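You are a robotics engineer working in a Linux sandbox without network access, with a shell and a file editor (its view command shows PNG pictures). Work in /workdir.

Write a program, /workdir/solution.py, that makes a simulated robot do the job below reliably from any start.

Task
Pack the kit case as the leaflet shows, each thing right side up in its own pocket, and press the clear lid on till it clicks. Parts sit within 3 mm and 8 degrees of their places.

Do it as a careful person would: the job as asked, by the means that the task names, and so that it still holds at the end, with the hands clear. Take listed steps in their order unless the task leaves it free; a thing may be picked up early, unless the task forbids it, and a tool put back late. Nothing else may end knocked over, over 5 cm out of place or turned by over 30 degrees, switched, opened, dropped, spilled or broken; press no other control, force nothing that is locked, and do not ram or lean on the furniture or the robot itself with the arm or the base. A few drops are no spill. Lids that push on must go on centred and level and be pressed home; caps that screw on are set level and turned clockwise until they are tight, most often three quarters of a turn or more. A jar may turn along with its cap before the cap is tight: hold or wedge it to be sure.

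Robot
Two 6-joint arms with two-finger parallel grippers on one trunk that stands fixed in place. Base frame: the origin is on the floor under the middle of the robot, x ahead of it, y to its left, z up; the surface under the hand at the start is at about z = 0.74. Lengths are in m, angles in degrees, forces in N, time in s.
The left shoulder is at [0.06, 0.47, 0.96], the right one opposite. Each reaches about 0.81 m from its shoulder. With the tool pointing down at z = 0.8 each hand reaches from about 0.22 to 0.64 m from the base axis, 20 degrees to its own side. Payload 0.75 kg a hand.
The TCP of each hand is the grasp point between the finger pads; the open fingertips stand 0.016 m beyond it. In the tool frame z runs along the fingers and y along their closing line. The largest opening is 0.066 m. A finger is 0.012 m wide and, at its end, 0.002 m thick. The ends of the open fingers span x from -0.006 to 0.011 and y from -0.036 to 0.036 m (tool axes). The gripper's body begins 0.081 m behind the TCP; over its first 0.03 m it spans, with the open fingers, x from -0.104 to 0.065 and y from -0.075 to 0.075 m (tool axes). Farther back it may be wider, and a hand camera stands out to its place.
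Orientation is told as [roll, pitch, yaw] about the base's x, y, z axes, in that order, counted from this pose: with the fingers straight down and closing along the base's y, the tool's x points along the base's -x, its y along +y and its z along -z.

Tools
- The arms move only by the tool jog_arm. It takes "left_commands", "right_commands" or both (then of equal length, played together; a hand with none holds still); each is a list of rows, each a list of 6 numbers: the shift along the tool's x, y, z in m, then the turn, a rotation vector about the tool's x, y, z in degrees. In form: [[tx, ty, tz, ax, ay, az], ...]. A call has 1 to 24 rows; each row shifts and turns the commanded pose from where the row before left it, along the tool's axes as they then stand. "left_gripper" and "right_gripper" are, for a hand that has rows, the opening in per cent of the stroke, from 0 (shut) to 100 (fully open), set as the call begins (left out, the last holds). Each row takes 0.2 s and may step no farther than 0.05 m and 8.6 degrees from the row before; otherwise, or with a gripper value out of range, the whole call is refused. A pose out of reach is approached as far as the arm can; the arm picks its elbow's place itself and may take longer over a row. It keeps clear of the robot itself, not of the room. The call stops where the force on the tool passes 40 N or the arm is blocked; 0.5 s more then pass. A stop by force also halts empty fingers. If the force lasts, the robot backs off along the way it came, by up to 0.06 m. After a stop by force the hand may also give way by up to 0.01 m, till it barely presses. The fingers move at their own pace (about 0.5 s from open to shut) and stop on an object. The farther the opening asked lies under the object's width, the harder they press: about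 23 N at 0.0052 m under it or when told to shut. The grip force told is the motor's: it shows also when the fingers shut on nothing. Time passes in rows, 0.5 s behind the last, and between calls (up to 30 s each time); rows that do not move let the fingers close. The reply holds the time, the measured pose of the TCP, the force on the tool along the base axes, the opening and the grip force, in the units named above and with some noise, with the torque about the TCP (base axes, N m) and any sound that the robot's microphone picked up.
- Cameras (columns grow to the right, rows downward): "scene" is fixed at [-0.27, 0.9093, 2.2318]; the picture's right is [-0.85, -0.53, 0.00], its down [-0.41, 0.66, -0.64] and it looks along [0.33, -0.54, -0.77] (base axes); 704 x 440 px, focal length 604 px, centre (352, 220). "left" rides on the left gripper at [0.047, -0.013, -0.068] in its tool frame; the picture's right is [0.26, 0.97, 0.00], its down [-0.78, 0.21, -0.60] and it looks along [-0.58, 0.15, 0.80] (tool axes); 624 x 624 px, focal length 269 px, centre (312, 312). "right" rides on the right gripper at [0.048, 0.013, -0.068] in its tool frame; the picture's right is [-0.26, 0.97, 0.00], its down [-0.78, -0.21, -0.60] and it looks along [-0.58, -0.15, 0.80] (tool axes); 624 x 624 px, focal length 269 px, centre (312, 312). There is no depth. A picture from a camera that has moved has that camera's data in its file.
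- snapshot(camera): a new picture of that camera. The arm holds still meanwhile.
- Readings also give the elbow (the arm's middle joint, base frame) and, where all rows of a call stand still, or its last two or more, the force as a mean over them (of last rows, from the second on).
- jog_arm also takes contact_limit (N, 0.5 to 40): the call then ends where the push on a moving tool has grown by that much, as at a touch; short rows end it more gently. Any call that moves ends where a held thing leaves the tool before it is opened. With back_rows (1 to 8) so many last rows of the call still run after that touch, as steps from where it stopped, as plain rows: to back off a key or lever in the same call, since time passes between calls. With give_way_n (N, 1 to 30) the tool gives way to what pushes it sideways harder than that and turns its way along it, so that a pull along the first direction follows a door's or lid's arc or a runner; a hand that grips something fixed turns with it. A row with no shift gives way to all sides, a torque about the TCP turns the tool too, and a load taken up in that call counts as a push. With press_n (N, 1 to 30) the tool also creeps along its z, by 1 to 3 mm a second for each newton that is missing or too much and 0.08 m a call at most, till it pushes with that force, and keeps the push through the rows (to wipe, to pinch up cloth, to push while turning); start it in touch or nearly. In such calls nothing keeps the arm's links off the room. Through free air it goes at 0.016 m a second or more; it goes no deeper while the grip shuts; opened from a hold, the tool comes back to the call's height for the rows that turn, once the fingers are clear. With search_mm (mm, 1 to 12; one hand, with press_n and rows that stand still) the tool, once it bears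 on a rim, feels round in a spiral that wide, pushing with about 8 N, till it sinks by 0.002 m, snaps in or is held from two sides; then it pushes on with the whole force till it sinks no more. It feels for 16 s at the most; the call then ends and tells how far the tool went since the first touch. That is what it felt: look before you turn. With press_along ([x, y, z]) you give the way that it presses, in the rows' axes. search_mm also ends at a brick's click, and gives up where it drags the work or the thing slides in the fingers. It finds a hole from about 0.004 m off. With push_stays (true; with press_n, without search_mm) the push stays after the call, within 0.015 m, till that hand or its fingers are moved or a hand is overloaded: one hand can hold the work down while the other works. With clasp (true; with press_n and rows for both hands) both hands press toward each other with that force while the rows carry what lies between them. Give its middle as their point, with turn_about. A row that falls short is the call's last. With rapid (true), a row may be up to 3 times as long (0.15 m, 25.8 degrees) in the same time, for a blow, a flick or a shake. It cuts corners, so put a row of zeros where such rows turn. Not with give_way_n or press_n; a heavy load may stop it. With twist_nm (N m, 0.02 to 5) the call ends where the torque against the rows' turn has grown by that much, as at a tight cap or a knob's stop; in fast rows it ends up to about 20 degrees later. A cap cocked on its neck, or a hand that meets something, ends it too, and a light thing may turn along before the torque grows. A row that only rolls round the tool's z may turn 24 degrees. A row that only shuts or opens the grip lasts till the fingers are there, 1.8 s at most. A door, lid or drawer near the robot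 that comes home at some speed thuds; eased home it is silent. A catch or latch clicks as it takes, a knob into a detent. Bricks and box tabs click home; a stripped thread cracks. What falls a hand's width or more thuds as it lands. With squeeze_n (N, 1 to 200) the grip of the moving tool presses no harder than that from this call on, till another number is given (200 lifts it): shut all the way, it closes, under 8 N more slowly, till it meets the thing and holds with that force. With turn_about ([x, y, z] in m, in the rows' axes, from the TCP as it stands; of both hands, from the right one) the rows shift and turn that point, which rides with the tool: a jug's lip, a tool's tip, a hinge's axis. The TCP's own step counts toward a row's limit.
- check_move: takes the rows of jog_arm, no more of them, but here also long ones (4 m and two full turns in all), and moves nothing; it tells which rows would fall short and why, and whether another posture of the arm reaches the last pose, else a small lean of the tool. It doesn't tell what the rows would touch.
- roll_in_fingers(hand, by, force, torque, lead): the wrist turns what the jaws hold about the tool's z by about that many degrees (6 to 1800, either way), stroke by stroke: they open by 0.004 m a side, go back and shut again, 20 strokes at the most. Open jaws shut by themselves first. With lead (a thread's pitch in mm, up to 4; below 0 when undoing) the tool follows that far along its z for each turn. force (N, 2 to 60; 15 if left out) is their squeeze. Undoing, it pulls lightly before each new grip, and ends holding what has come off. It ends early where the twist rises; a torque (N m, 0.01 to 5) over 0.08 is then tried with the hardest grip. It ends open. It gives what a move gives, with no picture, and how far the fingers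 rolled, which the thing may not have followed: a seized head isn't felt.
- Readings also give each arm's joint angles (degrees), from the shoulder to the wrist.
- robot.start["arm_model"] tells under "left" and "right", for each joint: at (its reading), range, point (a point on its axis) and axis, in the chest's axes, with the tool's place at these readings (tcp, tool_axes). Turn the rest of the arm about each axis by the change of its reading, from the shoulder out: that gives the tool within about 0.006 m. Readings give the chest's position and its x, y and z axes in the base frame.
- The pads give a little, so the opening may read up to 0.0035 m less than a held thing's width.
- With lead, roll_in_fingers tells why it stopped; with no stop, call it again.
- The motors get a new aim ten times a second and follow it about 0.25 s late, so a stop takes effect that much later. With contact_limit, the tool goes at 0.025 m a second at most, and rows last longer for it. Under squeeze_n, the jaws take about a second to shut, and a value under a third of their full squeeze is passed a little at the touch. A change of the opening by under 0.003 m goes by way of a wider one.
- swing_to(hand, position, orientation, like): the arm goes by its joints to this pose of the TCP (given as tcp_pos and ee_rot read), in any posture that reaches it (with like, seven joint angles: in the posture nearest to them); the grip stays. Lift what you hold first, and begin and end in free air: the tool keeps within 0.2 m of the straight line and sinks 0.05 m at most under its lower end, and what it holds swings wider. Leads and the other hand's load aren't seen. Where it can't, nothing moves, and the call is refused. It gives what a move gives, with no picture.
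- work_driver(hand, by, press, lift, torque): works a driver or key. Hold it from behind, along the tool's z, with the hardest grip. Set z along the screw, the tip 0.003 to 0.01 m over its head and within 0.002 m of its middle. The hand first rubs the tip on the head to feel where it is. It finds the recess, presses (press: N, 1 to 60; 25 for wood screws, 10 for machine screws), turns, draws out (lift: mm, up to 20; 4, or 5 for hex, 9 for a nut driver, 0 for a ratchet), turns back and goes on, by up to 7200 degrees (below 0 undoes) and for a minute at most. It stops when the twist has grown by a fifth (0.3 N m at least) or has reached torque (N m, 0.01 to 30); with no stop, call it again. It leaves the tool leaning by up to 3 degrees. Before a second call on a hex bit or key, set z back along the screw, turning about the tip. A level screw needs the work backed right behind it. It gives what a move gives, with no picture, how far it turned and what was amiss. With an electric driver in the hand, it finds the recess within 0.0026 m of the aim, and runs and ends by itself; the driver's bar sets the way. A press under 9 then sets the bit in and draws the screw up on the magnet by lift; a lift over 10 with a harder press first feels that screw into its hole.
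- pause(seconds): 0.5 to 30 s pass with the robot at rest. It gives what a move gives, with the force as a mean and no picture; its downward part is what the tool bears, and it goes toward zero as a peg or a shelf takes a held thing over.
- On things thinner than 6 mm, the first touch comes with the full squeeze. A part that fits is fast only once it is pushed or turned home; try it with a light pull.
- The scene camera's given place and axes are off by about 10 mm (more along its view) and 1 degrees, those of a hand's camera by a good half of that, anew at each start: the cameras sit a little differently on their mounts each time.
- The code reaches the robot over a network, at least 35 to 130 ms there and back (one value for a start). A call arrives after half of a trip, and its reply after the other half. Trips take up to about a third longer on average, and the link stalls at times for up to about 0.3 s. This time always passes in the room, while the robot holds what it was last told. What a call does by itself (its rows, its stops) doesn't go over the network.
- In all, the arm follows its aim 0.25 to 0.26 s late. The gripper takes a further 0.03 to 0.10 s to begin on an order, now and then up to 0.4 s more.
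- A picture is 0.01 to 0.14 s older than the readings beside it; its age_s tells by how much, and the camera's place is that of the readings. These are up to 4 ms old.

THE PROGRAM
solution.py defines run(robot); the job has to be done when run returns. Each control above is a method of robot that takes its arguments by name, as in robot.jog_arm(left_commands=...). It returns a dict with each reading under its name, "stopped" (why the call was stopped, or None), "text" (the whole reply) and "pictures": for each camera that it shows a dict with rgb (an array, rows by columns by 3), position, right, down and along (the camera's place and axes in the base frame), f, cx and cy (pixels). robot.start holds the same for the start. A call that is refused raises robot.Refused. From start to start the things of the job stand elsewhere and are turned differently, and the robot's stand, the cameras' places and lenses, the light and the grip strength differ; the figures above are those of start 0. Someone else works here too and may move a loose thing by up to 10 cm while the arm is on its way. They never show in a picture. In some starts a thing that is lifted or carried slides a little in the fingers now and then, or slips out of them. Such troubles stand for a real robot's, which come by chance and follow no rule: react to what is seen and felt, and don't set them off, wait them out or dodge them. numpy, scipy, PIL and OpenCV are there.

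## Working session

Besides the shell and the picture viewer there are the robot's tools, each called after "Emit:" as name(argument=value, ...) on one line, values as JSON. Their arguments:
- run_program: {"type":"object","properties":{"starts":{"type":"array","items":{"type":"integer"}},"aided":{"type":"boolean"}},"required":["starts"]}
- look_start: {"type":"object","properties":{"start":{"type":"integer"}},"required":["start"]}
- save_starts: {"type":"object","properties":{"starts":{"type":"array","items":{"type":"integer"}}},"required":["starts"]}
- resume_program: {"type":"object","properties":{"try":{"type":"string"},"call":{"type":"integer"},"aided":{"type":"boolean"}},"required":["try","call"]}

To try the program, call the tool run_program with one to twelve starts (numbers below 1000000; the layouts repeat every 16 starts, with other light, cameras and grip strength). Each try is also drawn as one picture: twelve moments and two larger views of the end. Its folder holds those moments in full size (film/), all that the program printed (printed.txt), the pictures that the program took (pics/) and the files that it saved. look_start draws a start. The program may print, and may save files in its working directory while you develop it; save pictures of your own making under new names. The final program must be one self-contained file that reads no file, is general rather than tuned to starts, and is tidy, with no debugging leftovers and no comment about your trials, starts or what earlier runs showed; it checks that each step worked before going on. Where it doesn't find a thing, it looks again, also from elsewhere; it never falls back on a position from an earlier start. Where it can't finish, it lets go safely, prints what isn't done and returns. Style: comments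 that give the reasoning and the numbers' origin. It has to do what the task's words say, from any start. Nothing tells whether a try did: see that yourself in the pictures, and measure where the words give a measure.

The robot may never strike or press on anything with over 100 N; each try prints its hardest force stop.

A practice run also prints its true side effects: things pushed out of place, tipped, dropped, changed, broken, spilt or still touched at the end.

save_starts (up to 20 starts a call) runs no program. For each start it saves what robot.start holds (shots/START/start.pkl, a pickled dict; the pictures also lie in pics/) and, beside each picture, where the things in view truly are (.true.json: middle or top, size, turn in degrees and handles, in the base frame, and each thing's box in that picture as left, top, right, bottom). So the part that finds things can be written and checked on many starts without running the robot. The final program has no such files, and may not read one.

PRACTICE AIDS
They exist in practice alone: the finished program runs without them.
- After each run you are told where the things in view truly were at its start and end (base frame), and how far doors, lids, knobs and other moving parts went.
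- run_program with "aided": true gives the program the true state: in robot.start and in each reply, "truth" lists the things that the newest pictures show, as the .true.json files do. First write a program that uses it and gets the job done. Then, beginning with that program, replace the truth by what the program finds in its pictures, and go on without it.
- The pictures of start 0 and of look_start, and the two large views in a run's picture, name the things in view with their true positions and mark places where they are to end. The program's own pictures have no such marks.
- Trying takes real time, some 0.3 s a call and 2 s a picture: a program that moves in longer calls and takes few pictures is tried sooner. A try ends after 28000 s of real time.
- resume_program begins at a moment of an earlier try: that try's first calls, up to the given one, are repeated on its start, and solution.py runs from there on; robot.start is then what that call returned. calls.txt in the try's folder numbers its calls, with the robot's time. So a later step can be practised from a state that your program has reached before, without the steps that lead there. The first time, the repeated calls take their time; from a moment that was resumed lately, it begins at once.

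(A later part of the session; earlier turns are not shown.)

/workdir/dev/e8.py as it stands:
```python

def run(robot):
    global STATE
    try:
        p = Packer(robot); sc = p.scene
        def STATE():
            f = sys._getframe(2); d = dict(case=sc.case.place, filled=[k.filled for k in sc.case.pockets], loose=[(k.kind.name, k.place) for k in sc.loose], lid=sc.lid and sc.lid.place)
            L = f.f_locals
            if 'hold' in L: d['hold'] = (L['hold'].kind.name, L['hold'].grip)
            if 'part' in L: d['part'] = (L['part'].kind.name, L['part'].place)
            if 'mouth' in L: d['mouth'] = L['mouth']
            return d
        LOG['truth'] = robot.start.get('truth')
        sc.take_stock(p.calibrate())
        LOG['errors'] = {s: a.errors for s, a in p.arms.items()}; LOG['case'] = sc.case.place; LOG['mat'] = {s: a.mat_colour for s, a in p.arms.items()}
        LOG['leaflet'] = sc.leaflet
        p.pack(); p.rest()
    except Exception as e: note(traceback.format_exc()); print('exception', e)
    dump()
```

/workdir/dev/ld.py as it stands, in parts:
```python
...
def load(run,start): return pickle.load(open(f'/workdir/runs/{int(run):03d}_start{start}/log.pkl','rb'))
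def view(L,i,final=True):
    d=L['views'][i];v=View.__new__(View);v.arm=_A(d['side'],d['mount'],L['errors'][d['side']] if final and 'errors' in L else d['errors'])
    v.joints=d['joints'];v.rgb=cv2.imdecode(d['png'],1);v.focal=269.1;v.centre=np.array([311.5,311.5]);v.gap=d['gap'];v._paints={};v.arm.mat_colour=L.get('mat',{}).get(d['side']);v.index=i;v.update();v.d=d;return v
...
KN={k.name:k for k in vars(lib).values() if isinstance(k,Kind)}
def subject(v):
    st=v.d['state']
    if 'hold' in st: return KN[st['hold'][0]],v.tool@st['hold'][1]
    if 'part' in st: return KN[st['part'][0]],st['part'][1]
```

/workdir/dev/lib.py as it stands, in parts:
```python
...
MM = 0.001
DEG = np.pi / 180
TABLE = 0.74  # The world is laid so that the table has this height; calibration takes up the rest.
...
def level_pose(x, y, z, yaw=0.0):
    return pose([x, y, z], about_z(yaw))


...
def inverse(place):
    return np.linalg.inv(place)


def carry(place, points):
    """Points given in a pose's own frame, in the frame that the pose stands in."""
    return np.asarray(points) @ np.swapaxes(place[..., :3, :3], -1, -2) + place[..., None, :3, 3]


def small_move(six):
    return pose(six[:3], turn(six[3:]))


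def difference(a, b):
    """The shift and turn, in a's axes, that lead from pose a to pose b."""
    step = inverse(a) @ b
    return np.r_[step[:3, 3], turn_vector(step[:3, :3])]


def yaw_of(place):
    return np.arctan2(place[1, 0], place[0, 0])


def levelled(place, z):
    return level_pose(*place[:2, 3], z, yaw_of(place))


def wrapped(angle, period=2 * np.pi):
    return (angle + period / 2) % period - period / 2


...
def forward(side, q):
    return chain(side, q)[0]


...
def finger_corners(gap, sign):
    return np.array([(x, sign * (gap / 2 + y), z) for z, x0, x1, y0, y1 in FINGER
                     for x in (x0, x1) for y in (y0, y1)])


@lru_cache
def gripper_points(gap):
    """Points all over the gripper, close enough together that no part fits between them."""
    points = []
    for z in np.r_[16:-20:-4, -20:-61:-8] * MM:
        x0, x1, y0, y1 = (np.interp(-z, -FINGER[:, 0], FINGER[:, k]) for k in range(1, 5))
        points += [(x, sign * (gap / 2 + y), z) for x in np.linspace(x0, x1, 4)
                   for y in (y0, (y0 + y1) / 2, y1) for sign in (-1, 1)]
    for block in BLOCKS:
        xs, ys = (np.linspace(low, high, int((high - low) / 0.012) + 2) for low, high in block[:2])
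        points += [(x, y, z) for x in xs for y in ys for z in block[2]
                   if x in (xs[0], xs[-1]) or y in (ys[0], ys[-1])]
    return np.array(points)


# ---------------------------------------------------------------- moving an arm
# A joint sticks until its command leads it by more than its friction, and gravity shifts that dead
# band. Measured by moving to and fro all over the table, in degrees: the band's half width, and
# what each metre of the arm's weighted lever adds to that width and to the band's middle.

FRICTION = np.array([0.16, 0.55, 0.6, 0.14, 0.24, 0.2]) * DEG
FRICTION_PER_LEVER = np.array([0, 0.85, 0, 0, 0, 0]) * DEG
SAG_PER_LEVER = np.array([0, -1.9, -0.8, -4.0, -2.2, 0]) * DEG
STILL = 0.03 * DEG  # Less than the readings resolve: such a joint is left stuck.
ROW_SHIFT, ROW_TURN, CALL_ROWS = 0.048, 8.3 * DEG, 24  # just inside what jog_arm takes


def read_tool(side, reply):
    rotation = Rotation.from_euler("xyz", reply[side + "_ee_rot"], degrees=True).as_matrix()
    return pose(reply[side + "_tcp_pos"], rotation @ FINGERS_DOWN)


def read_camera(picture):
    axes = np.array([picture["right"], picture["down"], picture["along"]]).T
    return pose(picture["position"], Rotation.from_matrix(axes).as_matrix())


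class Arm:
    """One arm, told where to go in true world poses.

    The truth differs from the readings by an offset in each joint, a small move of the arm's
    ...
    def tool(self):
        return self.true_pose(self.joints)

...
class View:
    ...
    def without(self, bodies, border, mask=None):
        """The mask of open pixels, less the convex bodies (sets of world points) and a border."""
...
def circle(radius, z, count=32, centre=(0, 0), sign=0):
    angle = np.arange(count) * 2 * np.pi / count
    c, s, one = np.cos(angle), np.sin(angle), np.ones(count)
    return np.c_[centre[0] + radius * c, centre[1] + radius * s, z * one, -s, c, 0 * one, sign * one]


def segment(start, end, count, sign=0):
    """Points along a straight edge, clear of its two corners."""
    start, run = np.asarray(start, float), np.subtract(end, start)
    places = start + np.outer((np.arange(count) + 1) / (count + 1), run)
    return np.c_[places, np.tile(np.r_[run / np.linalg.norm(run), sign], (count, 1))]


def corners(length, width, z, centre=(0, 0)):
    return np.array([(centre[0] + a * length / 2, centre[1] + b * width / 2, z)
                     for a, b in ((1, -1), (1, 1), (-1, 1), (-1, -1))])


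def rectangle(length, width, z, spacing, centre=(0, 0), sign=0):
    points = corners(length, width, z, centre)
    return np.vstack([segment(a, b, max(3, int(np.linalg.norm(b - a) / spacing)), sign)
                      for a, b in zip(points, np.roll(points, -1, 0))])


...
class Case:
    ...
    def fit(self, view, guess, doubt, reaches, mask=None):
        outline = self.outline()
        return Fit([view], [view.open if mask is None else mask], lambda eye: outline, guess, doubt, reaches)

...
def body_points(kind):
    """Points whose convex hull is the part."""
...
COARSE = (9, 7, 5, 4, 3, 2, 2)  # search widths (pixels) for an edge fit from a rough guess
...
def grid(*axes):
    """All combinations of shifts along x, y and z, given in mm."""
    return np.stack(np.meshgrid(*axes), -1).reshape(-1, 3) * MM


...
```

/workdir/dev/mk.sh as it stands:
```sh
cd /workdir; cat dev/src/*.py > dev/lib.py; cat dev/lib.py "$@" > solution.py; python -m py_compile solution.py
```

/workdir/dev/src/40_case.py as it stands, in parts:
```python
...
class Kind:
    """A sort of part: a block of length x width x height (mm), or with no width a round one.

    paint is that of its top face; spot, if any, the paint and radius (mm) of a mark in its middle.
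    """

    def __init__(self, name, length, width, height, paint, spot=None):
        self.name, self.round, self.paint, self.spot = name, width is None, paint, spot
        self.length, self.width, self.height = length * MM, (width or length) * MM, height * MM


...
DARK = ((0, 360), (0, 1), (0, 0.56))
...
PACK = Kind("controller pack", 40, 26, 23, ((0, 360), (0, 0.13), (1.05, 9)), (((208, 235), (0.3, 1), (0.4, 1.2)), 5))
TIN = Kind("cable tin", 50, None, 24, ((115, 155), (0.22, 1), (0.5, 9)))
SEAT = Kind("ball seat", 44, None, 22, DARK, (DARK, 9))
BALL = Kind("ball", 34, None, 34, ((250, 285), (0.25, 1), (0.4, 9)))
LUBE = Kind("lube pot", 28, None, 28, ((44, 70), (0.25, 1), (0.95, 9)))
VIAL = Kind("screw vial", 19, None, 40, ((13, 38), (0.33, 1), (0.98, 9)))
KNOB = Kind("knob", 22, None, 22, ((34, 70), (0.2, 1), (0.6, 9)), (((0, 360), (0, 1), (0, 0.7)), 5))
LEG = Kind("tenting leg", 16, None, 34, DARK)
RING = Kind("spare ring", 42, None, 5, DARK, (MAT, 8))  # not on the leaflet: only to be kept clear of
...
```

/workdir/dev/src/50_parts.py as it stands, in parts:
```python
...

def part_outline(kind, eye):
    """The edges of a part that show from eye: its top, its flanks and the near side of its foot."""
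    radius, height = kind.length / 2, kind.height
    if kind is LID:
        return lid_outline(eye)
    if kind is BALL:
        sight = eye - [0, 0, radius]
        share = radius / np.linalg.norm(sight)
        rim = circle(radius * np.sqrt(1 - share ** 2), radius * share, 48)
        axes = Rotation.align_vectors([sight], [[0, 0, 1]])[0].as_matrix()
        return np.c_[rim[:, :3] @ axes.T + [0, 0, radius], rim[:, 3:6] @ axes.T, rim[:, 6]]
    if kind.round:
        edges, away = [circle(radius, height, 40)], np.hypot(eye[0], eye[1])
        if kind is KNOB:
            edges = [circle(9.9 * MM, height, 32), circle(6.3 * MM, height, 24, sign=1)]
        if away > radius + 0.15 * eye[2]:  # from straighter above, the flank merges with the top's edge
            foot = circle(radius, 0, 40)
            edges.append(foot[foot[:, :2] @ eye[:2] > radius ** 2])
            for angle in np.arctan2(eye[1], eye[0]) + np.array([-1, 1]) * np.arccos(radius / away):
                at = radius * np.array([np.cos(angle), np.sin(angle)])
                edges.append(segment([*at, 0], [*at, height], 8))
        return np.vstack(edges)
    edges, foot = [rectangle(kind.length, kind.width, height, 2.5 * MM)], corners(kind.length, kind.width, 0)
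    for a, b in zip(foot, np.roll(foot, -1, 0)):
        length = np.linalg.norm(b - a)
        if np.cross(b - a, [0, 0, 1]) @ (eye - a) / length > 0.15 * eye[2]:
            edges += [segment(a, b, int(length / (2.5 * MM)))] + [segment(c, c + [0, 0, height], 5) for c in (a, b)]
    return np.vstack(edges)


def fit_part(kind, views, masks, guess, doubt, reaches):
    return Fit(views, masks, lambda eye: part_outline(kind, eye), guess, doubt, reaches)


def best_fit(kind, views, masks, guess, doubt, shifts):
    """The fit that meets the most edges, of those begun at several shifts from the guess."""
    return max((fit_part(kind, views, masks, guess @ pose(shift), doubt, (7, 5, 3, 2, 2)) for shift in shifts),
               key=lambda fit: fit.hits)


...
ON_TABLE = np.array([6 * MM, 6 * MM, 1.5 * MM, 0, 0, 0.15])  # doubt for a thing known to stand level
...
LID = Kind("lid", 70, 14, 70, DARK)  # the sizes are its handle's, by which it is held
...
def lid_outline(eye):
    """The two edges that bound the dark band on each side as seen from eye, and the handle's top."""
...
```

View /tmp/a.png

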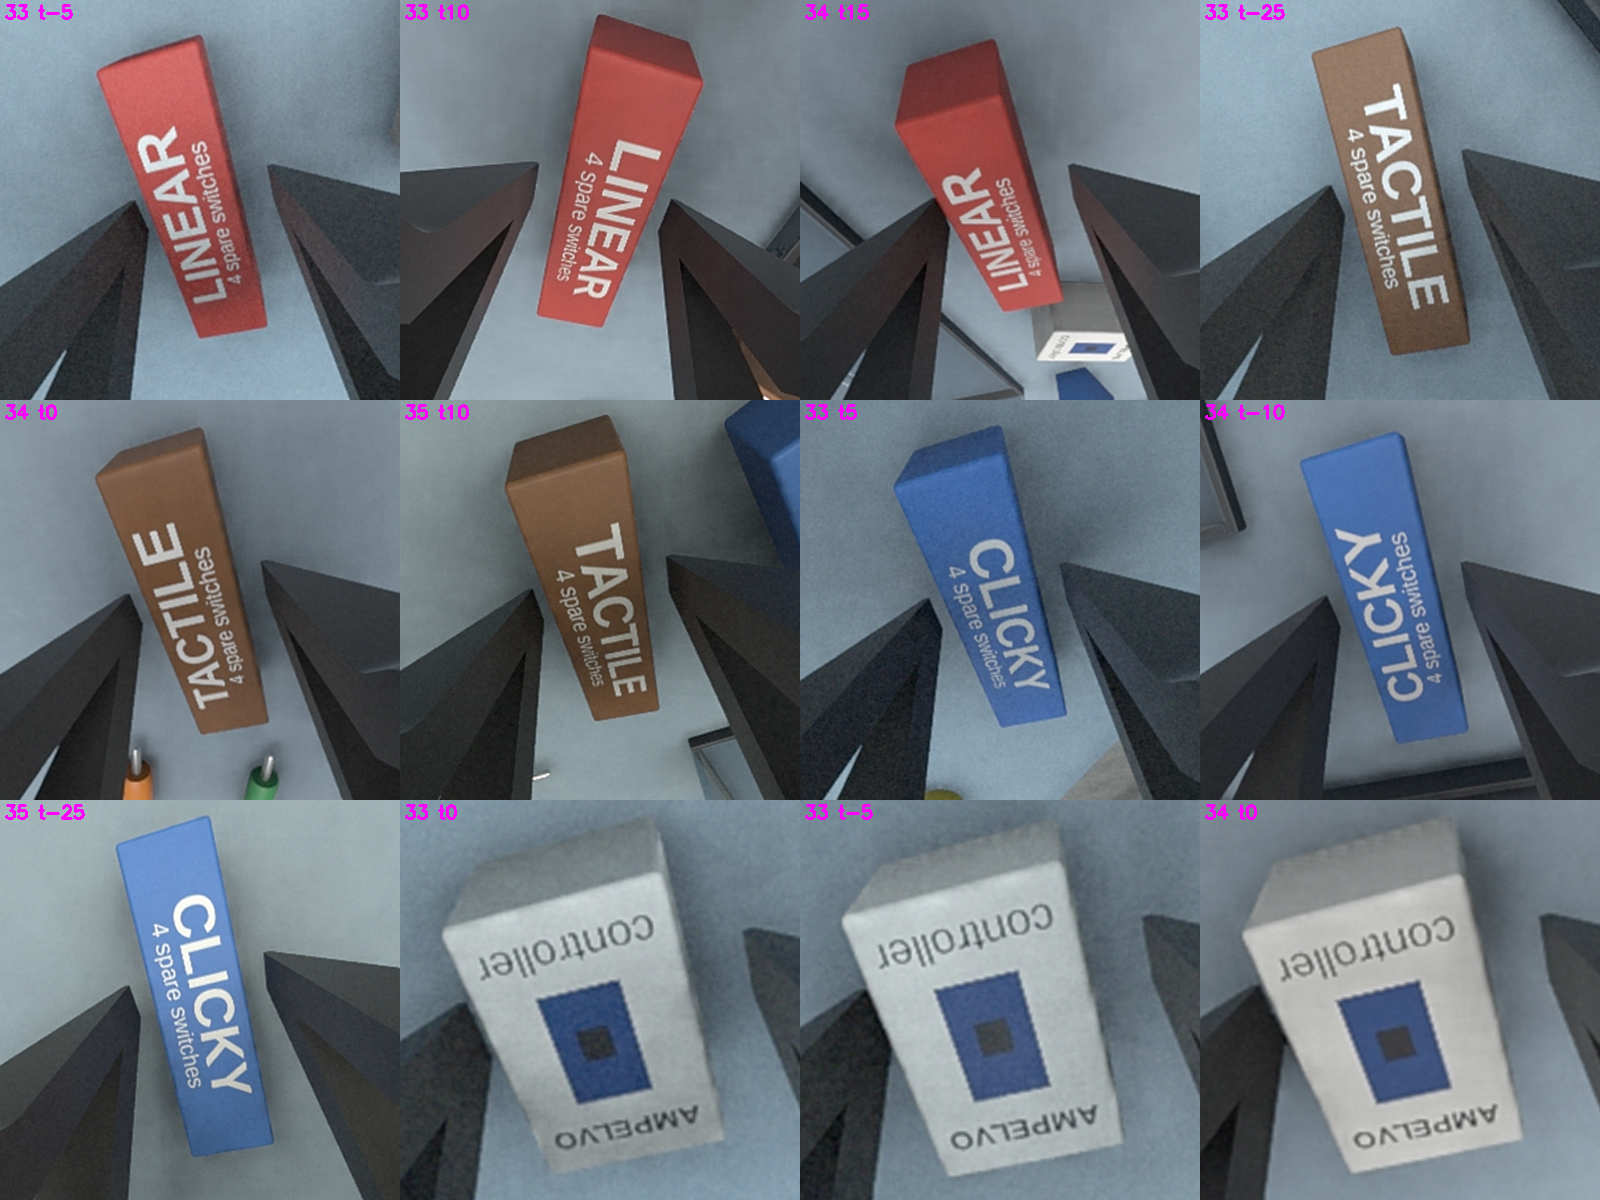

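```bash
cd /workdir/dev && cp -r src src_v1 && python - <<'E'
import re
p='src/50_parts.py';s=open(p).read()
a=s.index('def part_outline');b=s.index('def fit_part')
s=s[:a]+'''@lru_cache
def sharp_edges(kind):
    """The part's edges as if they had no bevel, with the normals of the two faces that meet there."""
    up, radius, height = np.array([0, 0, 1.0]), kind.length / 2 - 0.1 * MM, kind.height
    rims = [circle(radius, z, 48) if kind.round else rectangle(kind.length, kind.width, z, 2 * MM) for z in (height, 0)]
    edges = [(rim, np.tile(way * up, (len(rim), 1)), np.cross(rim[:, 3:6], up)) for rim, way in zip(rims, (1, -1))]
    for corner in [] if kind.round else corners(kind.length, kind.width, 0):
        normals = np.diag(np.sign(corner))
        edges.append((segment(corner, corner + height * up, 6), np.tile(normals[0], (6, 1)), np.tile(normals[1], (6, 1))))
    return [np.vstack(column) for column in zip(*edges)]


def part_outline(kind, eye):
    """The edges of a part that show from eye."""
    radius, height = kind.length / 2, kind.height
    if kind is LID:
        return lid_outline(eye)
    if kind is BALL:
        sight = eye - [0, 0, radius]
        share = radius / np.linalg.norm(sight)
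        rim = circle(radius * np.sqrt(1 - share ** 2), radius * share, 48)
        axes = Rotation.align_vectors([sight], [[0, 0, 1]])[0].as_matrix()
        return np.c_[rim[:, :3] @ axes.T + [0, 0, radius], rim[:, 3:6] @ axes.T, rim[:, 6]]

    def facing(edge, normals):
        rays = eye - edge[:, :3]
        return (rays * normals).sum(1) / np.linalg.norm(rays, axis=1)

    edge, one, other = sharp_edges(kind)
    a, b = facing(edge, one), facing(edge, other)
    # Against the background, a bevel shows the border that it has with the face seen more edge on.
    rim = edge - np.pad(np.where((np.abs(a) > np.abs(b))[:, None], one, other) * kind.bevel, ((0, 0), (0, 4)))
    outline = [rim[a * b < 0]]
    if not kind.cap:  # between two faces that both show, if the narrower is clear of the rim beside it
        crease = edge - np.pad((other if kind.round else (one + other) / 2) * kind.bevel, ((0, 0), (0, 4)))
        outline.append(crease[np.minimum(a, b) * height > 2 * MM][::1 if kind.round else 2])
    else:
        seam = circle(radius - 0.1 * MM, height - kind.cap, 48)
        outline.append(seam[facing(seam, np.cross(seam[:, 3:6], [0, 0, 1])) * (kind.cap - kind.bevel) > 0.8 * MM])
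    if kind.ring:
        outline.append(circle(kind.ring, height, 32))
    away = np.hypot(eye[0], eye[1])
    if kind.round and away > radius + 0.15 * eye[2]:
        for angle in np.arctan2(eye[1], eye[0]) + np.array([-1, 1]) * np.arccos(radius / away):
            at = (radius - 0.1 * MM) * np.array([np.cos(angle), np.sin(angle)])
            outline.append(segment([*at, 0], [*at, height], 10))
    return np.vstack(outline)


'''+s[b:]
open(p,'w').write(s)
p='src/40_case.py';s=open(p).read()
s=s.replace('''    paint is that of its top face; spot, if any, the paint and radius (mm) of a mark in its middle.
    """

    def __init__(self, name, length, width, height, paint, spot=None):
        self.name, self.round, self.paint, self.spot = name, width is None, paint, spot
        self.length, self.width, self.height = length * MM, (width or length) * MM, height * MM
''','''    paint is that of its top face; spot, if any, the paint and radius of a mark in its middle.
    bevel is that of its edges, cap the height of its lid, ring the radius of a circle on its top.
    """

    def __init__(self, name, length, width, height, paint, spot=None, bevel=0.5, cap=0.0, ring=0.0):
        self.name, self.round, self.paint, self.spot = name, width is None, paint, spot
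        self.length, self.width, self.height = length * MM, (width or length) * MM, height * MM
        self.bevel, self.cap, self.ring = bevel * MM, cap * MM, ring * MM
''')
s=s.replace("(0.22, 1), (0.5, 9)))","(0.22, 1), (0.5, 9)), bevel=1.2, cap=8)")
s=s.replace("DARK, (DARK, 9))","DARK, (DARK, 9), bevel=0.1, ring=17.9)")
s=s.replace("(0.25, 1), (0.95, 9)))","(0.25, 1), (0.95, 9)), bevel=1, cap=9)")
s=s.replace("(0.33, 1), (0.98, 9)))","(0.33, 1), (0.98, 9)), bevel=1, cap=9.8)")
s=s.replace("(0, 0.7)), 5))","(0, 0.7)), 5), bevel=1, ring=6.4)")
s=s.replace('16, None, 34, DARK)','16, None, 34, DARK, bevel=1, cap=3.6)')
open(p,'w').write(s)
E
sh mk.sh dev/rec.py dev/e8.py
cat > t26.py <<'E'
from ld import *
# pick fit then loose in-hand fits
names=sys.argv[1:] or ['red switch box','brown switch box','blue switch box','controller pack','ball','cable tin','ball seat','lube pot','screw vial','knob','tenting leg']
for name in names:
    k=KN[name];D=pickle.load(open(f'data/{name}.pkl','rb'));R=[];Z=[];SH=[]
    for c in D:
        vs=[view(c['L'],i) for i in c['sight'][-2:]];pl=vs[1].d['state']['part'][1]
        f=best_fit(k,vs,[v.open for v in vs],levelled(pl,TABLE+.7*MM),ON_TABLE*[1,1,1,1,1,not k.round],[(0,0,0)]);pl=f.place;Z.append((pl[2,3]-TABLE)/MM);SH.append(f.share)
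        h=view(c['L'],c['held'])
        if not c['hand']: continue
        g0=view(c['L'],c['hand'][0]).d['state']['hold'][1];guess=h.tool@g0
        guess=guess@small_move(difference(guess,pl@level_pose(0,0,0,wrapped(yaw_of(guess)-yaw_of(pl))))*[1,0,1,0,1,0])
        f=best_fit(k,[h],[h.open],guess,[MM,MM,.3*MM,.5*DEG,.3*DEG,DEG*(not k.round)],grid((-2,0,2),0,0));g=inverse(h.tool)@f.place
        line='%d/%d t%3d z%4.1f sh %.2f held %d/%d %s'%(c['run'],c['s'],c['tilt'],Z[-1],SH[-1],f.hits,f.seen,difference(guess,f.place)[:3]/MM)
        for i in c['hand'][:2]:
            v=view(c['L'],i);e=v.tool@g
            f=best_fit(k,[v],[v.open],e,[3*MM,.3*MM,3*MM,.3*DEG,4*DEG,.5*DEG*(not k.round)],grid((-3,0,3),0,(-6,-3,0,3)));d=difference(e,f.place);d=np.r_[d[:3]/MM,d[4]/DEG];R.append(d)
            line+=' | %d/%d [%4.1f %4.1f %4.1f %4.1f]'%(f.hits,f.seen,*d)
        if len(names)<4: print(line)
    R=np.array(R);print(name,'pick z %.2f sd %.2f share %.2f'%(np.mean(Z),np.std(Z),np.mean(SH)),'loose median',np.median(R,0),'mad',1.48*np.median(abs(R-np.median(R,0)),0),'max',abs(R).max(0))
E
python t26.py
```

```text
red switch box pick z 0.15 sd 0.38 share 0.97 loose median [-0.18  0.04  0.14 -0.04] mad [0.18 0.11 0.31 0.44] max [0.57 0.49 1.45 1.06]
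brown switch box pick z 0.52 sd 0.47 share 0.99 loose median [-0.15  0.11  0.19  0.22] mad [0.28 0.14 0.33 0.67] max [0.76 0.4  1.2  3.31]
blue switch box pick z 0.30 sd 0.43 share 0.88 loose median [-0.07  0.05  0.14  0.07] mad [0.25 0.04 0.34 0.56] max [1.69 0.41 1.42 2.87]
controller pack pick z -0.16 sd 0.45 share 0.78 loose median [ 0.03  0.04  0.14 -0.67] mad [0.24 0.06 0.64 0.33] max [ 3.18  0.25 10.68  6.64]
ball pick z -0.32 sd 0.61 share 0.83 loose median [ 0.45 -0.07  0.66 -0.25] mad [0.9  0.22 0.62 1.52] max [1.05 0.3  1.52 1.34]
cable tin pick z 0.75 sd 0.61 share 0.77 loose median [-0.36  0.01  0.24  0.3 ] mad [0.3  0.1  0.17 0.43] max [0.85 0.18 0.59 0.74]
ball seat pick z 0.41 sd 0.42 share 0.85 loose median [-0.05 -0.   -0.   -0.17] mad [0.22 0.06 0.1  0.32] max [0.67 0.09 0.37 0.67]
lube pot pick z 0.62 sd 0.42 share 0.89 loose median [-0.35  0.01  0.05  0.48] mad [0.27 0.17 0.21 0.57] max [0.79 0.25 2.22 1.06]
screw vial pick z 0.74 sd 0.46 share 0.83 loose median [-0.17  0.    0.11  0.08] mad [0.2  0.14 0.25 0.2 ] max [1.17 0.32 0.56 0.89]
knob pick z 0.70 sd 0.58 share 0.90 loose median [-0.21 -0.05 -0.01  0.01] mad [0.28 0.09 0.27 0.17] max [1.89 0.25 1.43 7.37]
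tenting leg pick z 0.45 sd 0.72 share 0.76 loose median [-0.29 -0.11  0.27  0.32] mad [0.3  0.16 0.37 0.78] max [5.07 0.79 3.24 7.07]
```

```bash
cd /workdir/dev && python t26.py "tenting leg" "controller pack" knob; python t26.py "blue switch box" "brown switch box" lid
```

```text
17/33 t  0 z 1.0 sh 0.78 held 27/38 [0.15 0.22 0.13] | 37/38 [-0.2 -0.1  0.4  0.1] | 37/38 [-0.2 -0.1  0.2  0.3]
17/33 t  0 z 1.4 sh 0.79 held 25/38 [0.38 0.14 0.01] | 35/38 [-0.0 -0.1 -0.0  0.1] | 42/42 [-4.7 -0.8  2.7  6.2]
17/33 t  0 z 0.9 sh 0.77 held 25/38 [0.17 0.05 0.15] | 30/38 [-0.2 -0.1  0.1  0.3] | 41/43 [-2.9 -0.4  1.6  3.7]
17/33 t 10 z 0.8 sh 0.79 held 37/43 [0.16 0.   0.19] | 38/43 [-0.2 -0.0  0.3  0.0] | 41/45 [-4.8 -0.2  3.0  4.4]
17/35 t 30 z 0.9 sh 0.80 held 47/53 [ 0.16  0.26 -0.27] | 45/53 [-0.4  0.1  0.1 -0.7] | 46/53 [-0.3  0.0  0.1 -0.8]
17/35 t  5 z-1.4 sh 0.71 held 24/41 [0.38 0.44 0.27] | 26/41 [-0.1  0.0  0.3 -0.4]
17/35 t  5 z 1.0 sh 0.73 held 37/43 [ 0.85 -0.04  0.41] | 29/43 [-0.1  0.0  0.0  0.1] | 43/45 [-3.7  0.2  2.0  3.8]
17/35 t 15 z-0.2 sh 0.75 held 36/44 [ 1.24 -0.01  0.37] | 30/45 [-0.3 -0.1  0.7 -0.8]
17/35 t  5 z 0.6 sh 0.73 held 36/44 [0.88 0.2  0.23] | 26/43 [-1.5  0.0  0.8  1.4] | 41/43 [-0.3  0.3  0.3  0.0]
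17/35 t 45 z-0.3 sh 0.86 held 44/52 [ 0.93 -0.33  0.59] | 50/51 [-0.4 -0.2  0.3 -1.6] | 38/51 [-5.1 -0.6  2.3  5.8]
17/40 t 10 z 0.9 sh 0.75 held 26/35 [-0.12 -0.97  0.05] | 29/35 [-0.1 -0.1  0.1 -0.1] | 34/34 [-0.3 -0.2  0.3  0.0]
17/40 t  5 z 0.8 sh 0.77 held 28/33 [ 0.1  -0.47 -0.04] | 27/34 [-0.1 -0.2  0.0  0.4] | 32/34 [-0.3 -0.2  0.2  0.5]
17/40 t 20 z 0.7 sh 0.81 held 36/37 [ 0.34 -0.62  0.37] | 31/36 [-0.4 -0.2  0.5 -0.4] | 30/35 [-0.5 -0.2  0.5 -0.1]
17/40 t 35 z 0.5 sh 0.89 held 35/38 [ 0.18 -0.56  0.37] | 33/43 [-0.3 -0.5 -1.1 -2.1] | 32/42 [ 0.8 -0.2 -1.4 -3.0]
17/44 t 10 z-0.1 sh 0.67 held 33/44 [-0.19 -0.01  0.09] | 38/43 [-0.0  0.1 -0.2  0.5] | 41/43 [-0.3  0.1 -0.1  0.9]
17/44 t 15 z 0.4 sh 0.75 held 30/44 [-0.08  0.14  0.23] | 44/47 [ 0.9  0.2 -2.6  7.1] | 41/43 [-0.6 -0.1  0.4  0.7]
17/44 t 10 z 0.4 sh 0.71 held 26/42 [0.56 0.15 0.15] | 32/41 [-0.7 -0.2  0.5  0.7] | 39/41 [-0.6 -0.2  0.0  1.2]
17/44 t  0 z-0.4 sh 0.72 held 20/36 [0.28 0.24 0.12] | 25/36 [-0.2 -0.2 -0.4  0.8] | 40/40 [-5.0 -0.5  3.2  5.6]
18/33 t  0 z 1.7 sh 0.76 held 27/38 [ 0.06  0.11 -0.  ] | 36/38 [ 0.1 -0.0 -0.2 -0.0] | 38/38 [-0.0 -0.1 -0.0  0.1]
18/44 t  5 z-0.4 sh 0.61 held 26/44 [ 0.5  -0.08 -0.1 ] | 32/43 [-0.7 -0.0  0.5  0.5] | 41/43 [-1.0  0.3  0.6  1.0]
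tenting leg pick z 0.45 sd 0.72 share 0.76 loose median [-0.29 -0.11  0.27  0.32] mad [0.3  0.16 0.37 0.78] max [5.07 0.79 3.24 7.07]
17/33 t  0 z 0.1 sh 0.73 held 32/53 [ 0.15 -0.13 -0.08] | 46/53 [ 0.2  0.1  0.4 -0.7] | 49/53 [ 0.0  0.0  0.7 -0.7]
17/33 t -5 z 0.0 sh 0.82 held 44/52 [-0.31  0.21  0.54] | 42/52 [-0.1  0.1  0.2 -0.5] | 44/52 [-0.1  0.1  0.3 -0.4]
17/34 t  0 z-0.2 sh 0.76 held 38/51 [-0.08 -0.13  0.42] | 52/52 [ 0.0  0.0  0.1 -0.9] | 52/52 [-0.0  0.1  0.1 -0.7]
17/34 t  0 z-0.6 sh 0.72 held 20/51 [-3.06 -0.21 -0.09] | 45/51 [ 2.6  0.2  1.2 -1.0] | 43/52 [ 1.0 -0.2 -1.4  3.7]
17/35 t 10 z 0.4 sh 0.89 held 34/51 [-0.18 -0.05  0.39] | 42/51 [ 0.1  0.1 -0.0 -0.8] | 42/51 [-0.0  0.0  0.1 -0.8]
17/35 t-30 z-0.0 sh 1.00 held 34/38 [0.09 0.02 0.5 ] | 38/38 [ 1.4  0.0  0.6 -3.9] | 38/38 [ 1.5  0.1  0.8 -4.1]
17/40 t  0 z 0.1 sh 0.70 held 38/50 [ 0.32 -0.28  0.22] | 50/51 [-0.1  0.0  0.1 -1.1] | 51/51 [-0.2  0.1  0.2 -1.1]
17/40 t  0 z-0.1 sh 0.78 held 50/51 [-0.24  0.26  0.12] | 50/51 [ 0.0  0.0  0.0 -0.3] | 51/51 [ 0.1  0.0 -0.1 -0.3]
17/42 t -5 z-0.2 sh 0.56 held 22/50 [-0.31 -0.31  0.04] | 49/50 [ 0.0  0.1  0.9 -0.7] | 50/50 [-0.1  0.2  1.5 -0.6]
17/42 t -5 z-0.2 sh 0.76 held 42/50 [ 0.86 -0.23 -0.01] | 44/49 [-0.1  0.0  0.6 -0.7] | 48/48 [-0.1  0.1  0.6 -0.8]
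17/44 t -5 z-0.1 sh 0.82 held 34/53 [1.1  0.22 0.18] | 40/53 [-0.3 -0.1  0.2 -0.8] | 43/53 [-0.4 -0.1  0.7 -0.9]
17/44 t -5 z-0.2 sh 0.79 held 33/53 [-0.19  0.28  0.39] | 44/53 [ 0.0 -0.1 -0.1 -0.6] | 44/56 [ 1.0 -0.0 -6.8  0.0]
18/33 t  0 z 0.2 sh 0.78 held 34/50 [-0.08 -0.19 -0.17] | 45/50 [ 0.1 -0.1 -0.1 -0.4] | 44/54 [-3.2  0.0 -1.3  6.6]
18/33 t  0 z-1.6 sh 0.79 held 36/51 [ 0.15 -0.5  -0.07] | 40/54 [ 2.8 -0.1 -10.7  1.6] | 43/53 [-0.5  0.1 -2.7  2.5]
18/44 t -5 z 0.1 sh 0.85 held 37/54 [0.74 0.14 0.38] | 43/54 [-0.2 -0.1  1.4 -0.5] | 40/55 [ 1.6  0.2 -8.4  0.2]
controller pack pick z -0.16 sd 0.45 share 0.78 loose median [ 0.03  0.04  0.14 -0.67] mad [0.24 0.06 0.64 0.33] max [ 3.18  0.25 10.68  6.64]
17/33 t  5 z 1.0 sh 0.86 held 66/70 [ 0.36 -0.08 -0.12] | 62/69 [-0.1 -0.1  0.3 -0.0] | 64/69 [-0.2 -0.0  0.3  0.1]
17/33 t  0 z 1.2 sh 0.87 held 66/69 [ 1.01 -0.03 -0.06] | 66/69 [-0.0 -0.1 -0.1 -0.0] | 64/69 [ 0.0 -0.0 -0.5  0.3]
17/35 t  5 z-0.5 sh 0.90 held 65/67 [ 0.44 -0.1   0.09] | 62/67 [-0.2 -0.1  0.5 -0.4]
17/35 t 10 z 0.6 sh 0.92 held 73/74 [-0.13 -0.04  0.31] | 71/74 [-0.0  0.1  0.0 -0.0] | 70/74 [-0.3  0.1  0.4  0.0]
17/35 t 50 z-0.6 sh 0.90 held 65/82 [ 0.09 -0.23  0.21] | 73/82 [-0.3 -0.1 -0.1  0.7]
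17/35 t  5 z 0.3 sh 0.88 held 72/77 [-0.01 -0.1   0.58] | 77/77 [-0.3  0.0  0.4 -0.0] | 70/76 [-0.4  0.1  0.7  0.1]
17/40 t 25 z 0.8 sh 0.97 held 72/74 [ 0.48 -0.32  0.33] | 74/77 [-0.1 -0.1 -1.4 -0.1] | 71/76 [-0.4 -0.3 -1.2 -0.1]
17/40 t 15 z 1.3 sh 0.94 held 64/70 [ 0.7  -0.29 -0.24] | 69/71 [-0.0 -0.1 -0.0 -0.1] | 66/70 [-0.3 -0.1  0.2  0.1]
17/44 t 35 z 0.5 sh 0.93 held 62/76 [ 0.01 -0.27  0.05] | 72/76 [-0.3 -0.1  0.0 -0.1] | 74/76 [-0.5 -0.0  0.1 -0.0]
17/44 t 35 z 1.1 sh 0.86 held 77/81 [ 0.24  0.16 -0.22] | 76/81 [-0.1  0.0 -0.2  0.2] | 75/81 [-0.5  0.0 -0.0  0.4]
18/33 t  0 z 1.1 sh 0.81 held 63/70 [ 0.24 -0.05  0.15] | 65/70 [-0.0 -0.1 -0.1  0.0] | 69/71 [-1.9 -0.1  1.3  3.1]
18/33 t  0 z 1.3 sh 0.83 held 61/68 [ 0.24 -0.09 -0.03] | 62/69 [ 0.1 -0.0 -0.1 -0.1] | 66/71 [-1.8  0.0  0.9  7.4]
18/44 t 25 z 1.1 sh 0.98 held 73/76 [ 0.06 -0.23 -0.31] | 69/76 [-0.1 -0.1 -0.0 -0.2] | 75/76 [-0.6 -0.0  0.1  0.5]
18/44 t 35 z 0.6 sh 0.97 held 76/80 [-0.48  0.19  0.47] | 75/80 [ 0.1  0.0 -0.2 -0.0] | 74/80 [ 0.1 -0.0 -0.1  0.1]
knob pick z 0.70 sd 0.58 share 0.90 loose median [-0.21 -0.05 -0.01  0.01] mad [0.28 0.09 0.27 0.17] max [1.89 0.25 1.43 7.37]
17/33 t  5 z 0.6 sh 0.95 held 67/68 [ 0.33 -0.01  0.31] | 64/68 [-0.1  0.1  0.2  0.3] | 65/68 [-0.2  0.0  0.3  0.3]
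17/34 t-10 z 0.3 sh 0.95 held 63/63 [ 0.18 -0.03  0.3 ] | 62/62 [-0.9  0.4  1.4  2.3] | 60/62 [ 0.2  0.1 -0.2 -0.6]
17/35 t-25 z 1.0 sh 0.60 held 50/55 [0.04 0.17 0.22] | 55/55 [ 0.0  0.0 -0.1  0.1] | 49/55 [ 0.1  0.0 -0.1 -0.5]
17/40 t 15 z-0.3 sh 0.95 held 67/72 [-0.25  0.41  0.75] | 65/71 [-0.1  0.1  0.1  0.0] | 66/71 [-0.1  0.0  0.1 -0.0]
17/42 t -5 z 0.3 sh 0.97 held 60/60 [0.17 0.04 0.32] | 62/62 [-0.0  0.1  0.3  0.3] | 57/61 [-1.7  0.3  1.4 -2.9]
17/44 t -5 z-0.0 sh 0.87 held 63/63 [0.37 0.11 0.19] | 63/63 [-0.3  0.0  0.4  0.6] | 63/63 [ 0.5 -0.3 -0.6 -1.5]
blue switch box pick z 0.30 sd 0.43 share 0.88 loose median [-0.07  0.05  0.14  0.07] mad [0.25 0.04 0.34 0.56] max [1.69 0.41 1.42 2.87]
17/33 t-25 z 0.4 sh 1.00 held 59/59 [ 0.01 -0.01  0.17] | 50/59 [-0.3  0.4  0.9  3.3] | 55/60 [ 0.2  0.1  0.1 -0.2]
17/34 t  0 z-0.3 sh 0.97 held 65/67 [0.25 0.2  0.69] | 66/67 [-0.1  0.2 -0.1 -0.5] | 67/67 [-0.2  0.2  0.0 -0.4]
17/35 t 10 z 1.1 sh 0.98 held 67/67 [ 0.22 -0.02  0.7 ] | 68/68 [ 0.1  0.0 -0.3 -0.9] | 65/67 [ 0.1  0.1 -0.2 -0.9]
17/40 t-30 z 0.4 sh 1.00 held 57/57 [-0.14 -0.01  0.28] | 57/57 [ 0.2  0.0 -0.0 -0.2] | 56/57 [ 0.3  0.0 -0.1  0.1]
17/42 t  0 z 0.8 sh 1.00 held 66/66 [0.04 0.11 0.41] | 65/66 [-0.1  0.1  0.2  0.2] | 64/66 [-0.1  0.3  0.3  0.2]
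17/44 t 10 z 0.2 sh 0.98 held 68/68 [-0.02  0.01  0.67] | 67/67 [-0.3  0.1  0.4  0.3] | 64/68 [-0.3 -0.0  0.3  0.3]
17/45 t  5 z 1.4 sh 0.99 held 65/68 [ 0.09 -0.46  0.3 ] | 67/68 [-0.2  0.0  0.2  0.2] | 67/68 [-0.3  0.0  0.3  0.5]
18/33 t-25 z 0.3 sh 1.00 held 59/59 [0.35 0.15 0.13] | 53/61 [-0.2  0.3  0.7  2.8] | 59/59 [ 0.1  0.1  0.1  0.1]
18/44 t 10 z 0.4 sh 1.00 held 67/67 [ 0.14 -0.06  0.33] | 56/66 [-0.7  0.4  1.2  1.5] | 60/66 [-0.8  0.4  1.2  1.3]
brown switch box pick z 0.52 sd 0.47 share 0.99 loose median [-0.15  0.11  0.19  0.22] mad [0.28 0.14 0.33 0.67] max [0.76 0.4  1.2  3.31]
17/33 t 15 z 1.4 sh 0.66 held 101/120 [-0.64  0.    0.35] | 103/120 [ 0.6  0.0 -0.0 -0.2] | 103/119 [-0.9  0.0 -0.0 -0.2]
17/35 t  0 z 2.4 sh 0.83 held 112/122 [-1.22  0.    0.1 ] | 110/124 [ 2.2 -0.0 -0.0  0.4] | 105/125 [ 2.2 -0.0 -0.1  0.3]
17/44 t  0 z-0.1 sh 0.74 held 105/116 [-0.51  0.02  1.48] | 105/116 [-1.7  0.0  0.3 -0.5] | 105/116 [-0.0  0.0  0.1 -0.1]
lid pick z 1.24 sd 1.04 share 0.74 loose median [ 0.28  0.01 -0.01 -0.15] mad [2.28 0.02 0.06 0.3 ] max [2.24 0.03 0.26 0.46]
```

```bash
cd /workdir/dev && cat > t27.py <<'E'
from ld import *
import re
for s in (33,44):
    L=load(18,s);lines=open(f'../runs/018_start{s}/notes.txt').read().split('\n')
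    for n,l in enumerate(lines):
        if l.startswith('RESULT') and ('push' in l or 'search' in l):
            i=int(lines[n-1].split()[1]);v=view(L,i);st=v.d['state'];k,P=subject(v)
            dz=float(re.findall(r'\[([^\]]*)\]',l)[1].split()[2])
            if dz>-2.5: continue
            c=Case();c.place=st['case']
            for p,f in zip(c.pockets,st['filled']):p.filled=f
            f=c.fit(v,c.place,[3*MM,3*MM,MM,.3*DEG,.3*DEG,DEG],COARSE,v.without([carry(P,body_points(k))],4))
            tips=carry(inverse(f.place)@v.tool,np.r_[finger_corners(v.gap,1)[:4],finger_corners(v.gap,-1)[:4]])[:,2].min()
            fz=[x for x in lines[n-4:n-1] if ' t ' in x][-1]
            print(s,v.arm.side,l[7:40],'dz',dz,'tips %.1f'%(tips/MM),'share %.2f'%f.share,fz.split(']')[1][-7:])
E
python t27.py
```

```text
33 right brown switch box -25 search 1.50  dz -6.6 tips 2.9 share 0.86 .3, 3.6
33 right brown switch box -25 push 1.50 [1 dz -8.2 tips 2.1 share 0.86 .7, 7.7
33 right brown switch box -25 search 2.50  dz -8.1 tips 0.4 share 0.36 5, 10.5
33 right cable tin 20 search 1.50 [-3.0 0. dz -10.0 tips 0.6 share 0.83 0, 10.6
33 right cable tin 20 push 1.50 [-0.6 -0.5 dz -10.1 tips 0.5 share 0.81 .9, 6.4
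33 right cable tin 20 search 2.50 [-2.1 -0 dz -8.0 tips 2.5 share 0.80 .9, 0.6
33 right cable tin 20 push 2.50 [0.9 -1.0  dz -7.5 tips 2.0 share 0.81 .4, 9.4
33 right cable tin 20 search 1.50 [0.7 -0. dz -9.1 tips -0.1 share 0.82 .4, 4.2
33 right cable tin 20 push 1.50 [-0.5 -0.3 dz -7.6 tips 3.1 share 0.79 .3, 4.7
33 right cable tin 20 search 2.50 [2.2 1.9 dz -9.6 tips 0.9 share 0.79 0, -1.4
33 right cable tin 20 push 2.50 [1.9 -2.3  dz -7.8 tips 0.9 share 0.78 9, 11.1
33 right controller pack 0 search 1.50 [-0 dz -10.5 tips -0.5 share 0.80 4, 10.8
33 left screw vial 10 search 1.50 [-0.6 - dz -5.9 tips 14.8 share 0.71 8, 10.4
33 left screw vial 10 push 1.50 [0.4 -0.2 dz -8.0 tips 19.7 share 0.74 .8, 4.6
33 left screw vial 10 search 2.50 [2.1 -0 dz -20.8 tips 10.4 share 0.74 1, 15.7
33 left screw vial 10 push 2.50 [-2.1 -2. dz -7.8 tips 23.7 share 0.79 .1, 3.4
33 left screw vial 10 search 1.50 [-1.7 0 dz -24.0 tips 8.8 share 0.64 .0, 9.3
33 left screw vial 10 push 1.50 [1.0 -0.6 dz -9.9 tips 23.8 share 0.65 .0, 3.0
33 left screw vial 10 search 2.50 [0.3 -2 dz -30.0 tips 8.2 share 0.64 9, 17.6
33 left screw vial 10 push 2.50 [-2.3 -1. dz -9.5 tips 31.1 share 0.56 .2, 4.7
33 left knob 0 search 1.50 [2.6 1.4 1.2]  dz -8.3 tips -0.2 share 0.70 .1, 1.9
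33 left knob 0 push 1.50 [-1.3 -0.6 -0.7] dz -3.5 tips -0.3 share 0.72 6, 17.3
33 left knob 0 push 1.50 [-0.5 -0.8 -2.4] dz -2.7 tips -0.3 share 0.78 3, 20.7
33 left knob 0 search 2.50 [-2.2 -0.4 -0. dz -2.8 tips -0.1 share 0.76 .3, 3.2
33 left tenting leg 0 search 1.50 [1.7 -2 dz -4.5 tips 8.5 share 0.58 8, 13.3
33 left tenting leg 0 push 1.50 [-0.6 -0. dz -7.5 tips -0.4 share 0.56 0, 12.5
44 right brown switch box 10 search 1.50 [ dz -8.7 tips 0.4 share 0.63 4, 11.2
44 right brown switch box 10 push 1.50 [0. dz -9.0 tips 0.4 share 0.63 7, 14.9
44 right brown switch box 10 search 2.50 [ dz -8.9 tips 0.5 share 0.63 .6, 2.6
44 right brown switch box 10 push 2.50 [-1 dz -7.2 tips 1.3 share 0.63 .3, 9.1
44 right brown switch box 10 search 1.50 [ dz -8.4 tips 0.3 share 0.63 .7, 1.5
44 right brown switch box 10 push 1.50 [0. dz -8.0 tips 0.4 share 0.64 .2, 5.8
44 right brown switch box 10 search 2.50 [ dz -8.6 tips 0.4 share 0.63 .1, 1.6
44 right brown switch box 10 push 2.50 [-2 dz -6.3 tips 3.8 share 0.67 0, 11.5
44 left cable tin 30 search 1.50 [-2.5 0. dz -11.5 tips -1.2 share 0.76 .2, 9.5
44 left cable tin 30 push 1.50 [-0.3 -0.3 dz -9.0 tips 0.3 share 0.75 .7, 4.9
44 left cable tin 30 search 2.50 [2.8 -0. dz -5.6 tips 3.0 share 0.76 4, 12.4
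44 left cable tin 30 push 2.50 [-1.4 -0.8 dz -5.9 tips 2.5 share 0.74 .4, 9.7
44 right controller pack -5 search 1.50 [- dz -9.4 tips 0.2 share 0.80 6, -0.3
44 right controller pack -5 push 1.50 [0.7 dz -8.5 tips 0.7 share 0.80 .7, 7.3
44 right controller pack -5 push 2.50 [0.9 dz -8.1 tips 1.2 share 0.79 .1, 7.9
44 right controller pack -5 search 1.50 [- dz -9.9 tips 2.0 share 0.18 0, 11.0
44 right controller pack -5 push 1.50 [-0. dz -9.3 tips 0.2 share 0.79 .5, 7.8
44 right controller pack -5 search 2.50 [- dz -10.0 tips -0.3 share 0.80 9, 12.7
44 right controller pack -5 push 2.50 [-0. dz -9.7 tips -0.1 share 0.80 9, 13.0
44 left screw vial 45 search 1.50 [0.5 -0 dz -12.0 tips 7.7 share 0.77 .1, 1.4
44 left screw vial 45 push 1.50 [-0.2 1.8 dz -7.1 tips 13.0 share 0.71 .3, 7.1
44 left screw vial 45 search 2.50 [1.9 -0 dz -2.7 tips 16.9 share 0.72 .1, 9.5
44 left screw vial 45 push 1.50 [-0.9 0.2 dz -12.1 tips 3.8 share 0.78 .7, 6.9
44 left screw vial 45 search 2.50 [-2.4 0 dz -12.5 tips 3.1 share 0.66 4, 11.5Traceback (most recent call last):
  File "/workdir/dev/t27.py", line 15, in <module>
    print(s,v.arm.side,l[7:40],'dz',dz,'tips %.1f'%(tips/MM),'share %.2f'%f.share,fz.split(']')[1][-7:])
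                                                                                  ~~~~~~~~~~~~~^^^
IndexError: list index out of range
```

```bash
cd /workdir && grep -A8 -m1 "^STOP" runs/017_start42/notes.txt | cut -c1-300; grep -A8 -m1 "^STOP" runs/017_start44/notes.txt | cut -c1-300; cd dev; python - <<'E'
from ld import *
for r,s,t in ((17,42,441.4),(17,44,772.5),(18,33,1818.6)):
    L=load(r,s);M=[m for m in L['moves'] if m['time']<t+4][-4:]
    for m in M: print(s,m['time'],m['by'],m['n'],m['q0']/DEG,m['want']/DEG,forward(m['side'],m['want'])[:3,3])
E
grep -h -i -A3 "truly, at the end\|went" /workdir/runs/017_start44/printed.txt | head
```

```text
STOP None time: 441.4
left_tcp_pos: [0.2462, 0.2193, 0.7908]
left_ee_rot: [0.1, -7.9, -51.3]
left_force: [3.7, -1.0, 5.6]
left_torque: [0.22, 0.15, -0.02]
left_finger_gap: 0.0421
left_grasp_force: 0.1
left_joint angles: [53.7, 12.3, 0.0, 134.8, -1.1, 25.1, 3.3]
left_elbow: [0.132, 0.3721, 1.241]
STOP None time: 772.5
left_tcp_pos: [0.2272, 0.2523, 0.7906]
left_ee_rot: [-1.2, 1.2, -27.8]
left_force: [2.7, -2.3, 6.5]
left_torque: [0.29, 0.21, -0.09]
left_finger_gap: 0.03
left_grasp_force: 0.1
left_joint angles: [51.3, 11.0, 0.0, 136.6, 2.9, 33.2, 21.1]
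left_elbow: [0.132, 0.3801, 1.2431]
42 432.0 insert 4 [33.59 34.19 96.23  1.9  57.89 35.71] [33.56 28.54 94.8   1.61 64.96 36.23] [ 0.41 -0.23  0.83]
42 437.2 rest 11 [33.56 28.67 94.35  1.6  65.18 36.34] [-11.72 -20.7  118.83  -1.73  85.6   -7.32] [ 0.29 -0.52  1.02]
42 440.4 take 11 [  9.75 -21.19 119.74   1.5   79.47   9.77] [-53.65  10.19 134.49   0.86  27.6   -3.18] [0.25 0.22 0.8 ]
42 445.2 let_go 4 [-53.65  12.24 135.01   1.26  24.97  -3.57] [-53.59   5.1  133.62   1.27  33.51  -3.53] [0.25 0.22 0.83]
44 764.3 insert 3 [-58.68  50.83  61.3   -4.71  59.22  12.13] [-58.87  56.16  51.59  -4.12  68.31  11.72] [ 0.35 -0.04  0.79]
44 767.5 insert 4 [-58.92  55.31  51.31  -3.92  68.27  11.31] [-58.9   51.81  48.32  -3.86  74.76  11.14] [ 0.35 -0.04  0.85]
44 771.4 take 13 [-58.87  51.62  48.26  -3.78  74.49  11.  ] [-51.16   7.95 135.91  -2.73  36.67 -21.01] [0.23 0.25 0.81]
44 776.1 let_go 3 [-51.44  10.84 136.64  -2.62  33.34 -21.55] [-51.41   3.56 135.12  -2.56  42.13 -21.59] [0.23 0.25 0.83]
33 1803.8 survey 7 [ 30.35   1.43 112.58   4.14  73.44  26.82] [ -8.91   1.08 113.16  -0.64  74.32  -0.98] [ 0.37 -0.52  0.94]
33 1814.3 rest 4 [ -8.47   1.06 113.51  -0.85  74.32  -0.53] [-11.2  -20.95 119.14  -0.74  80.39 -13.17] [ 0.31 -0.52  1.02]
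33 1817.6 take 11 [ 10.91 -20.54 118.92   1.97  81.12   8.82] [-51.21  11.12 134.92   1.66  33.22  -2.99] [0.24 0.25 0.79]
33 1822.3 let_go 4 [-51.26  12.72 135.08   1.61  31.13  -2.94] [-51.23   5.51 133.72   1.68  39.7   -3.01] [0.24 0.25 0.83]
```

```bash
cd /workdir && python - <<'E'
import pickle,numpy as np
s=pickle.load(open('shots/0/start.pkl','rb'))
m=s['arm_model'];print(type(m),m.keys())
l=m['left']
print(l if not isinstance(l,dict) else {k:v for k,v in l.items()})
E
cd dev; python - <<'E'
from ld import *
import re
Q=[]
for f in glob.glob('/workdir/runs/01[278]_start*/log.pkl'):
    L=pickle.load(open(f,'rb'));Q+=[m['got']/DEG for m in L['moves']]
Q=np.array(Q);print(Q.min(0),Q.max(0));print(Q[np.argsort(-Q[:,2])[:25]])
E
```

```text
<class 'dict'> dict_keys(['left', 'right'])
{'at': [51.34, 14.37, 0.0, 82.69, 0.05, 83.61, 51.27], 'range': [[-175.0, 175.0], [-104.0, 70.0], [0.0, 0.0], [2.0, 178.0], [-175.0, 175.0], [-105.0, 126.0], [-175.0, 175.0]], 'point': [[0.06, 0.47, -0.048], [0.06, 0.47, 0.0], [0.06, 0.47, 0.0], [0.1425, 0.3668, 0.2758], [0.2665, 0.2118, 0.2513], [0.3285, 0.1343, 0.239], [0.3277, 0.1352, 0.1343]], 'axis': [[0.0, 0.0, -1.0], [0.7809, 0.6247, 0.0], [0.0, 0.0, 0.0], [0.7809, 0.6247, 0.0], [-0.62, 0.7749, 0.1228], [0.7808, 0.6248, -0.0009], [0.008, -0.0086, 0.9999]], 'slides': [False, False, False, False, False, False, False], 'tcp': [0.327, 0.1361, 0.0393], 'tool_axes': [[-1.0, 0.0003, 0.0072], [0.0004, 1.0, 0.0086], [-0.0072, 0.0086, -0.9999]]}
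[ -86.93  -22.     30.98  -59.52   11.94 -158.92] [ 86.58  69.75 147.29  51.98 112.33 133.68]
[[ 21.32  11.15 147.29 -12.47  25.68 -61.04]
 [ 21.53  10.82 146.99 -12.74  26.07 -60.95]
 [ 22.03   4.02 146.72 -10.75  32.91 -63.48]
 [ 21.4   10.98 146.52 -12.68  25.89 -60.57]
 [ 17.23  13.76 141.46  -0.45  23.38 -74.15]
 [ 17.17  13.75 141.29  -0.96  23.93 -73.65]
 [ 17.2    7.7  140.97  -0.68  29.77 -73.61]
 [ 16.93  13.77 140.88  -0.26  23.51 -74.03]
 [-12.92   9.23 140.67   1.13  49.21  -4.35]
 [-13.07  16.14 140.65   0.62  42.57  -3.82]
 [ 27.05  14.68 140.07   6.09  33.04  42.19]
 [ 27.07  14.57 140.     6.07  32.93  42.15]
 [ 21.17  14.92 139.87 -11.21  26.36 -60.28]
 [-36.9   12.68 139.76   3.5   21.8  -21.66]
 [-37.06   6.36 139.61   2.48  28.65 -20.76]
 [ 27.    14.55 139.57   5.47  32.86  43.04]
 [ 26.98   8.87 139.29   4.54  39.3   43.77]
 [-23.39  15.28 138.91  12.65  27.65 -99.96]
 [ 20.57   9.2  138.88  -9.42  32.82 -63.52]
 [-23.72   9.43 138.15  11.02  34.47 -98.81]
 [-51.28  14.18 136.99  -2.63  29.56 -30.89]
 [  2.81  16.47 135.88   2.73  35.97  27.2 ]
 [-51.13   7.93 135.76  -2.49  36.8  -31.03]
 [-51.25   8.46 135.7   -2.75  36.37 -21.14]
 [-50.98  16.42 135.68   1.21  27.05 -22.35]]
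```

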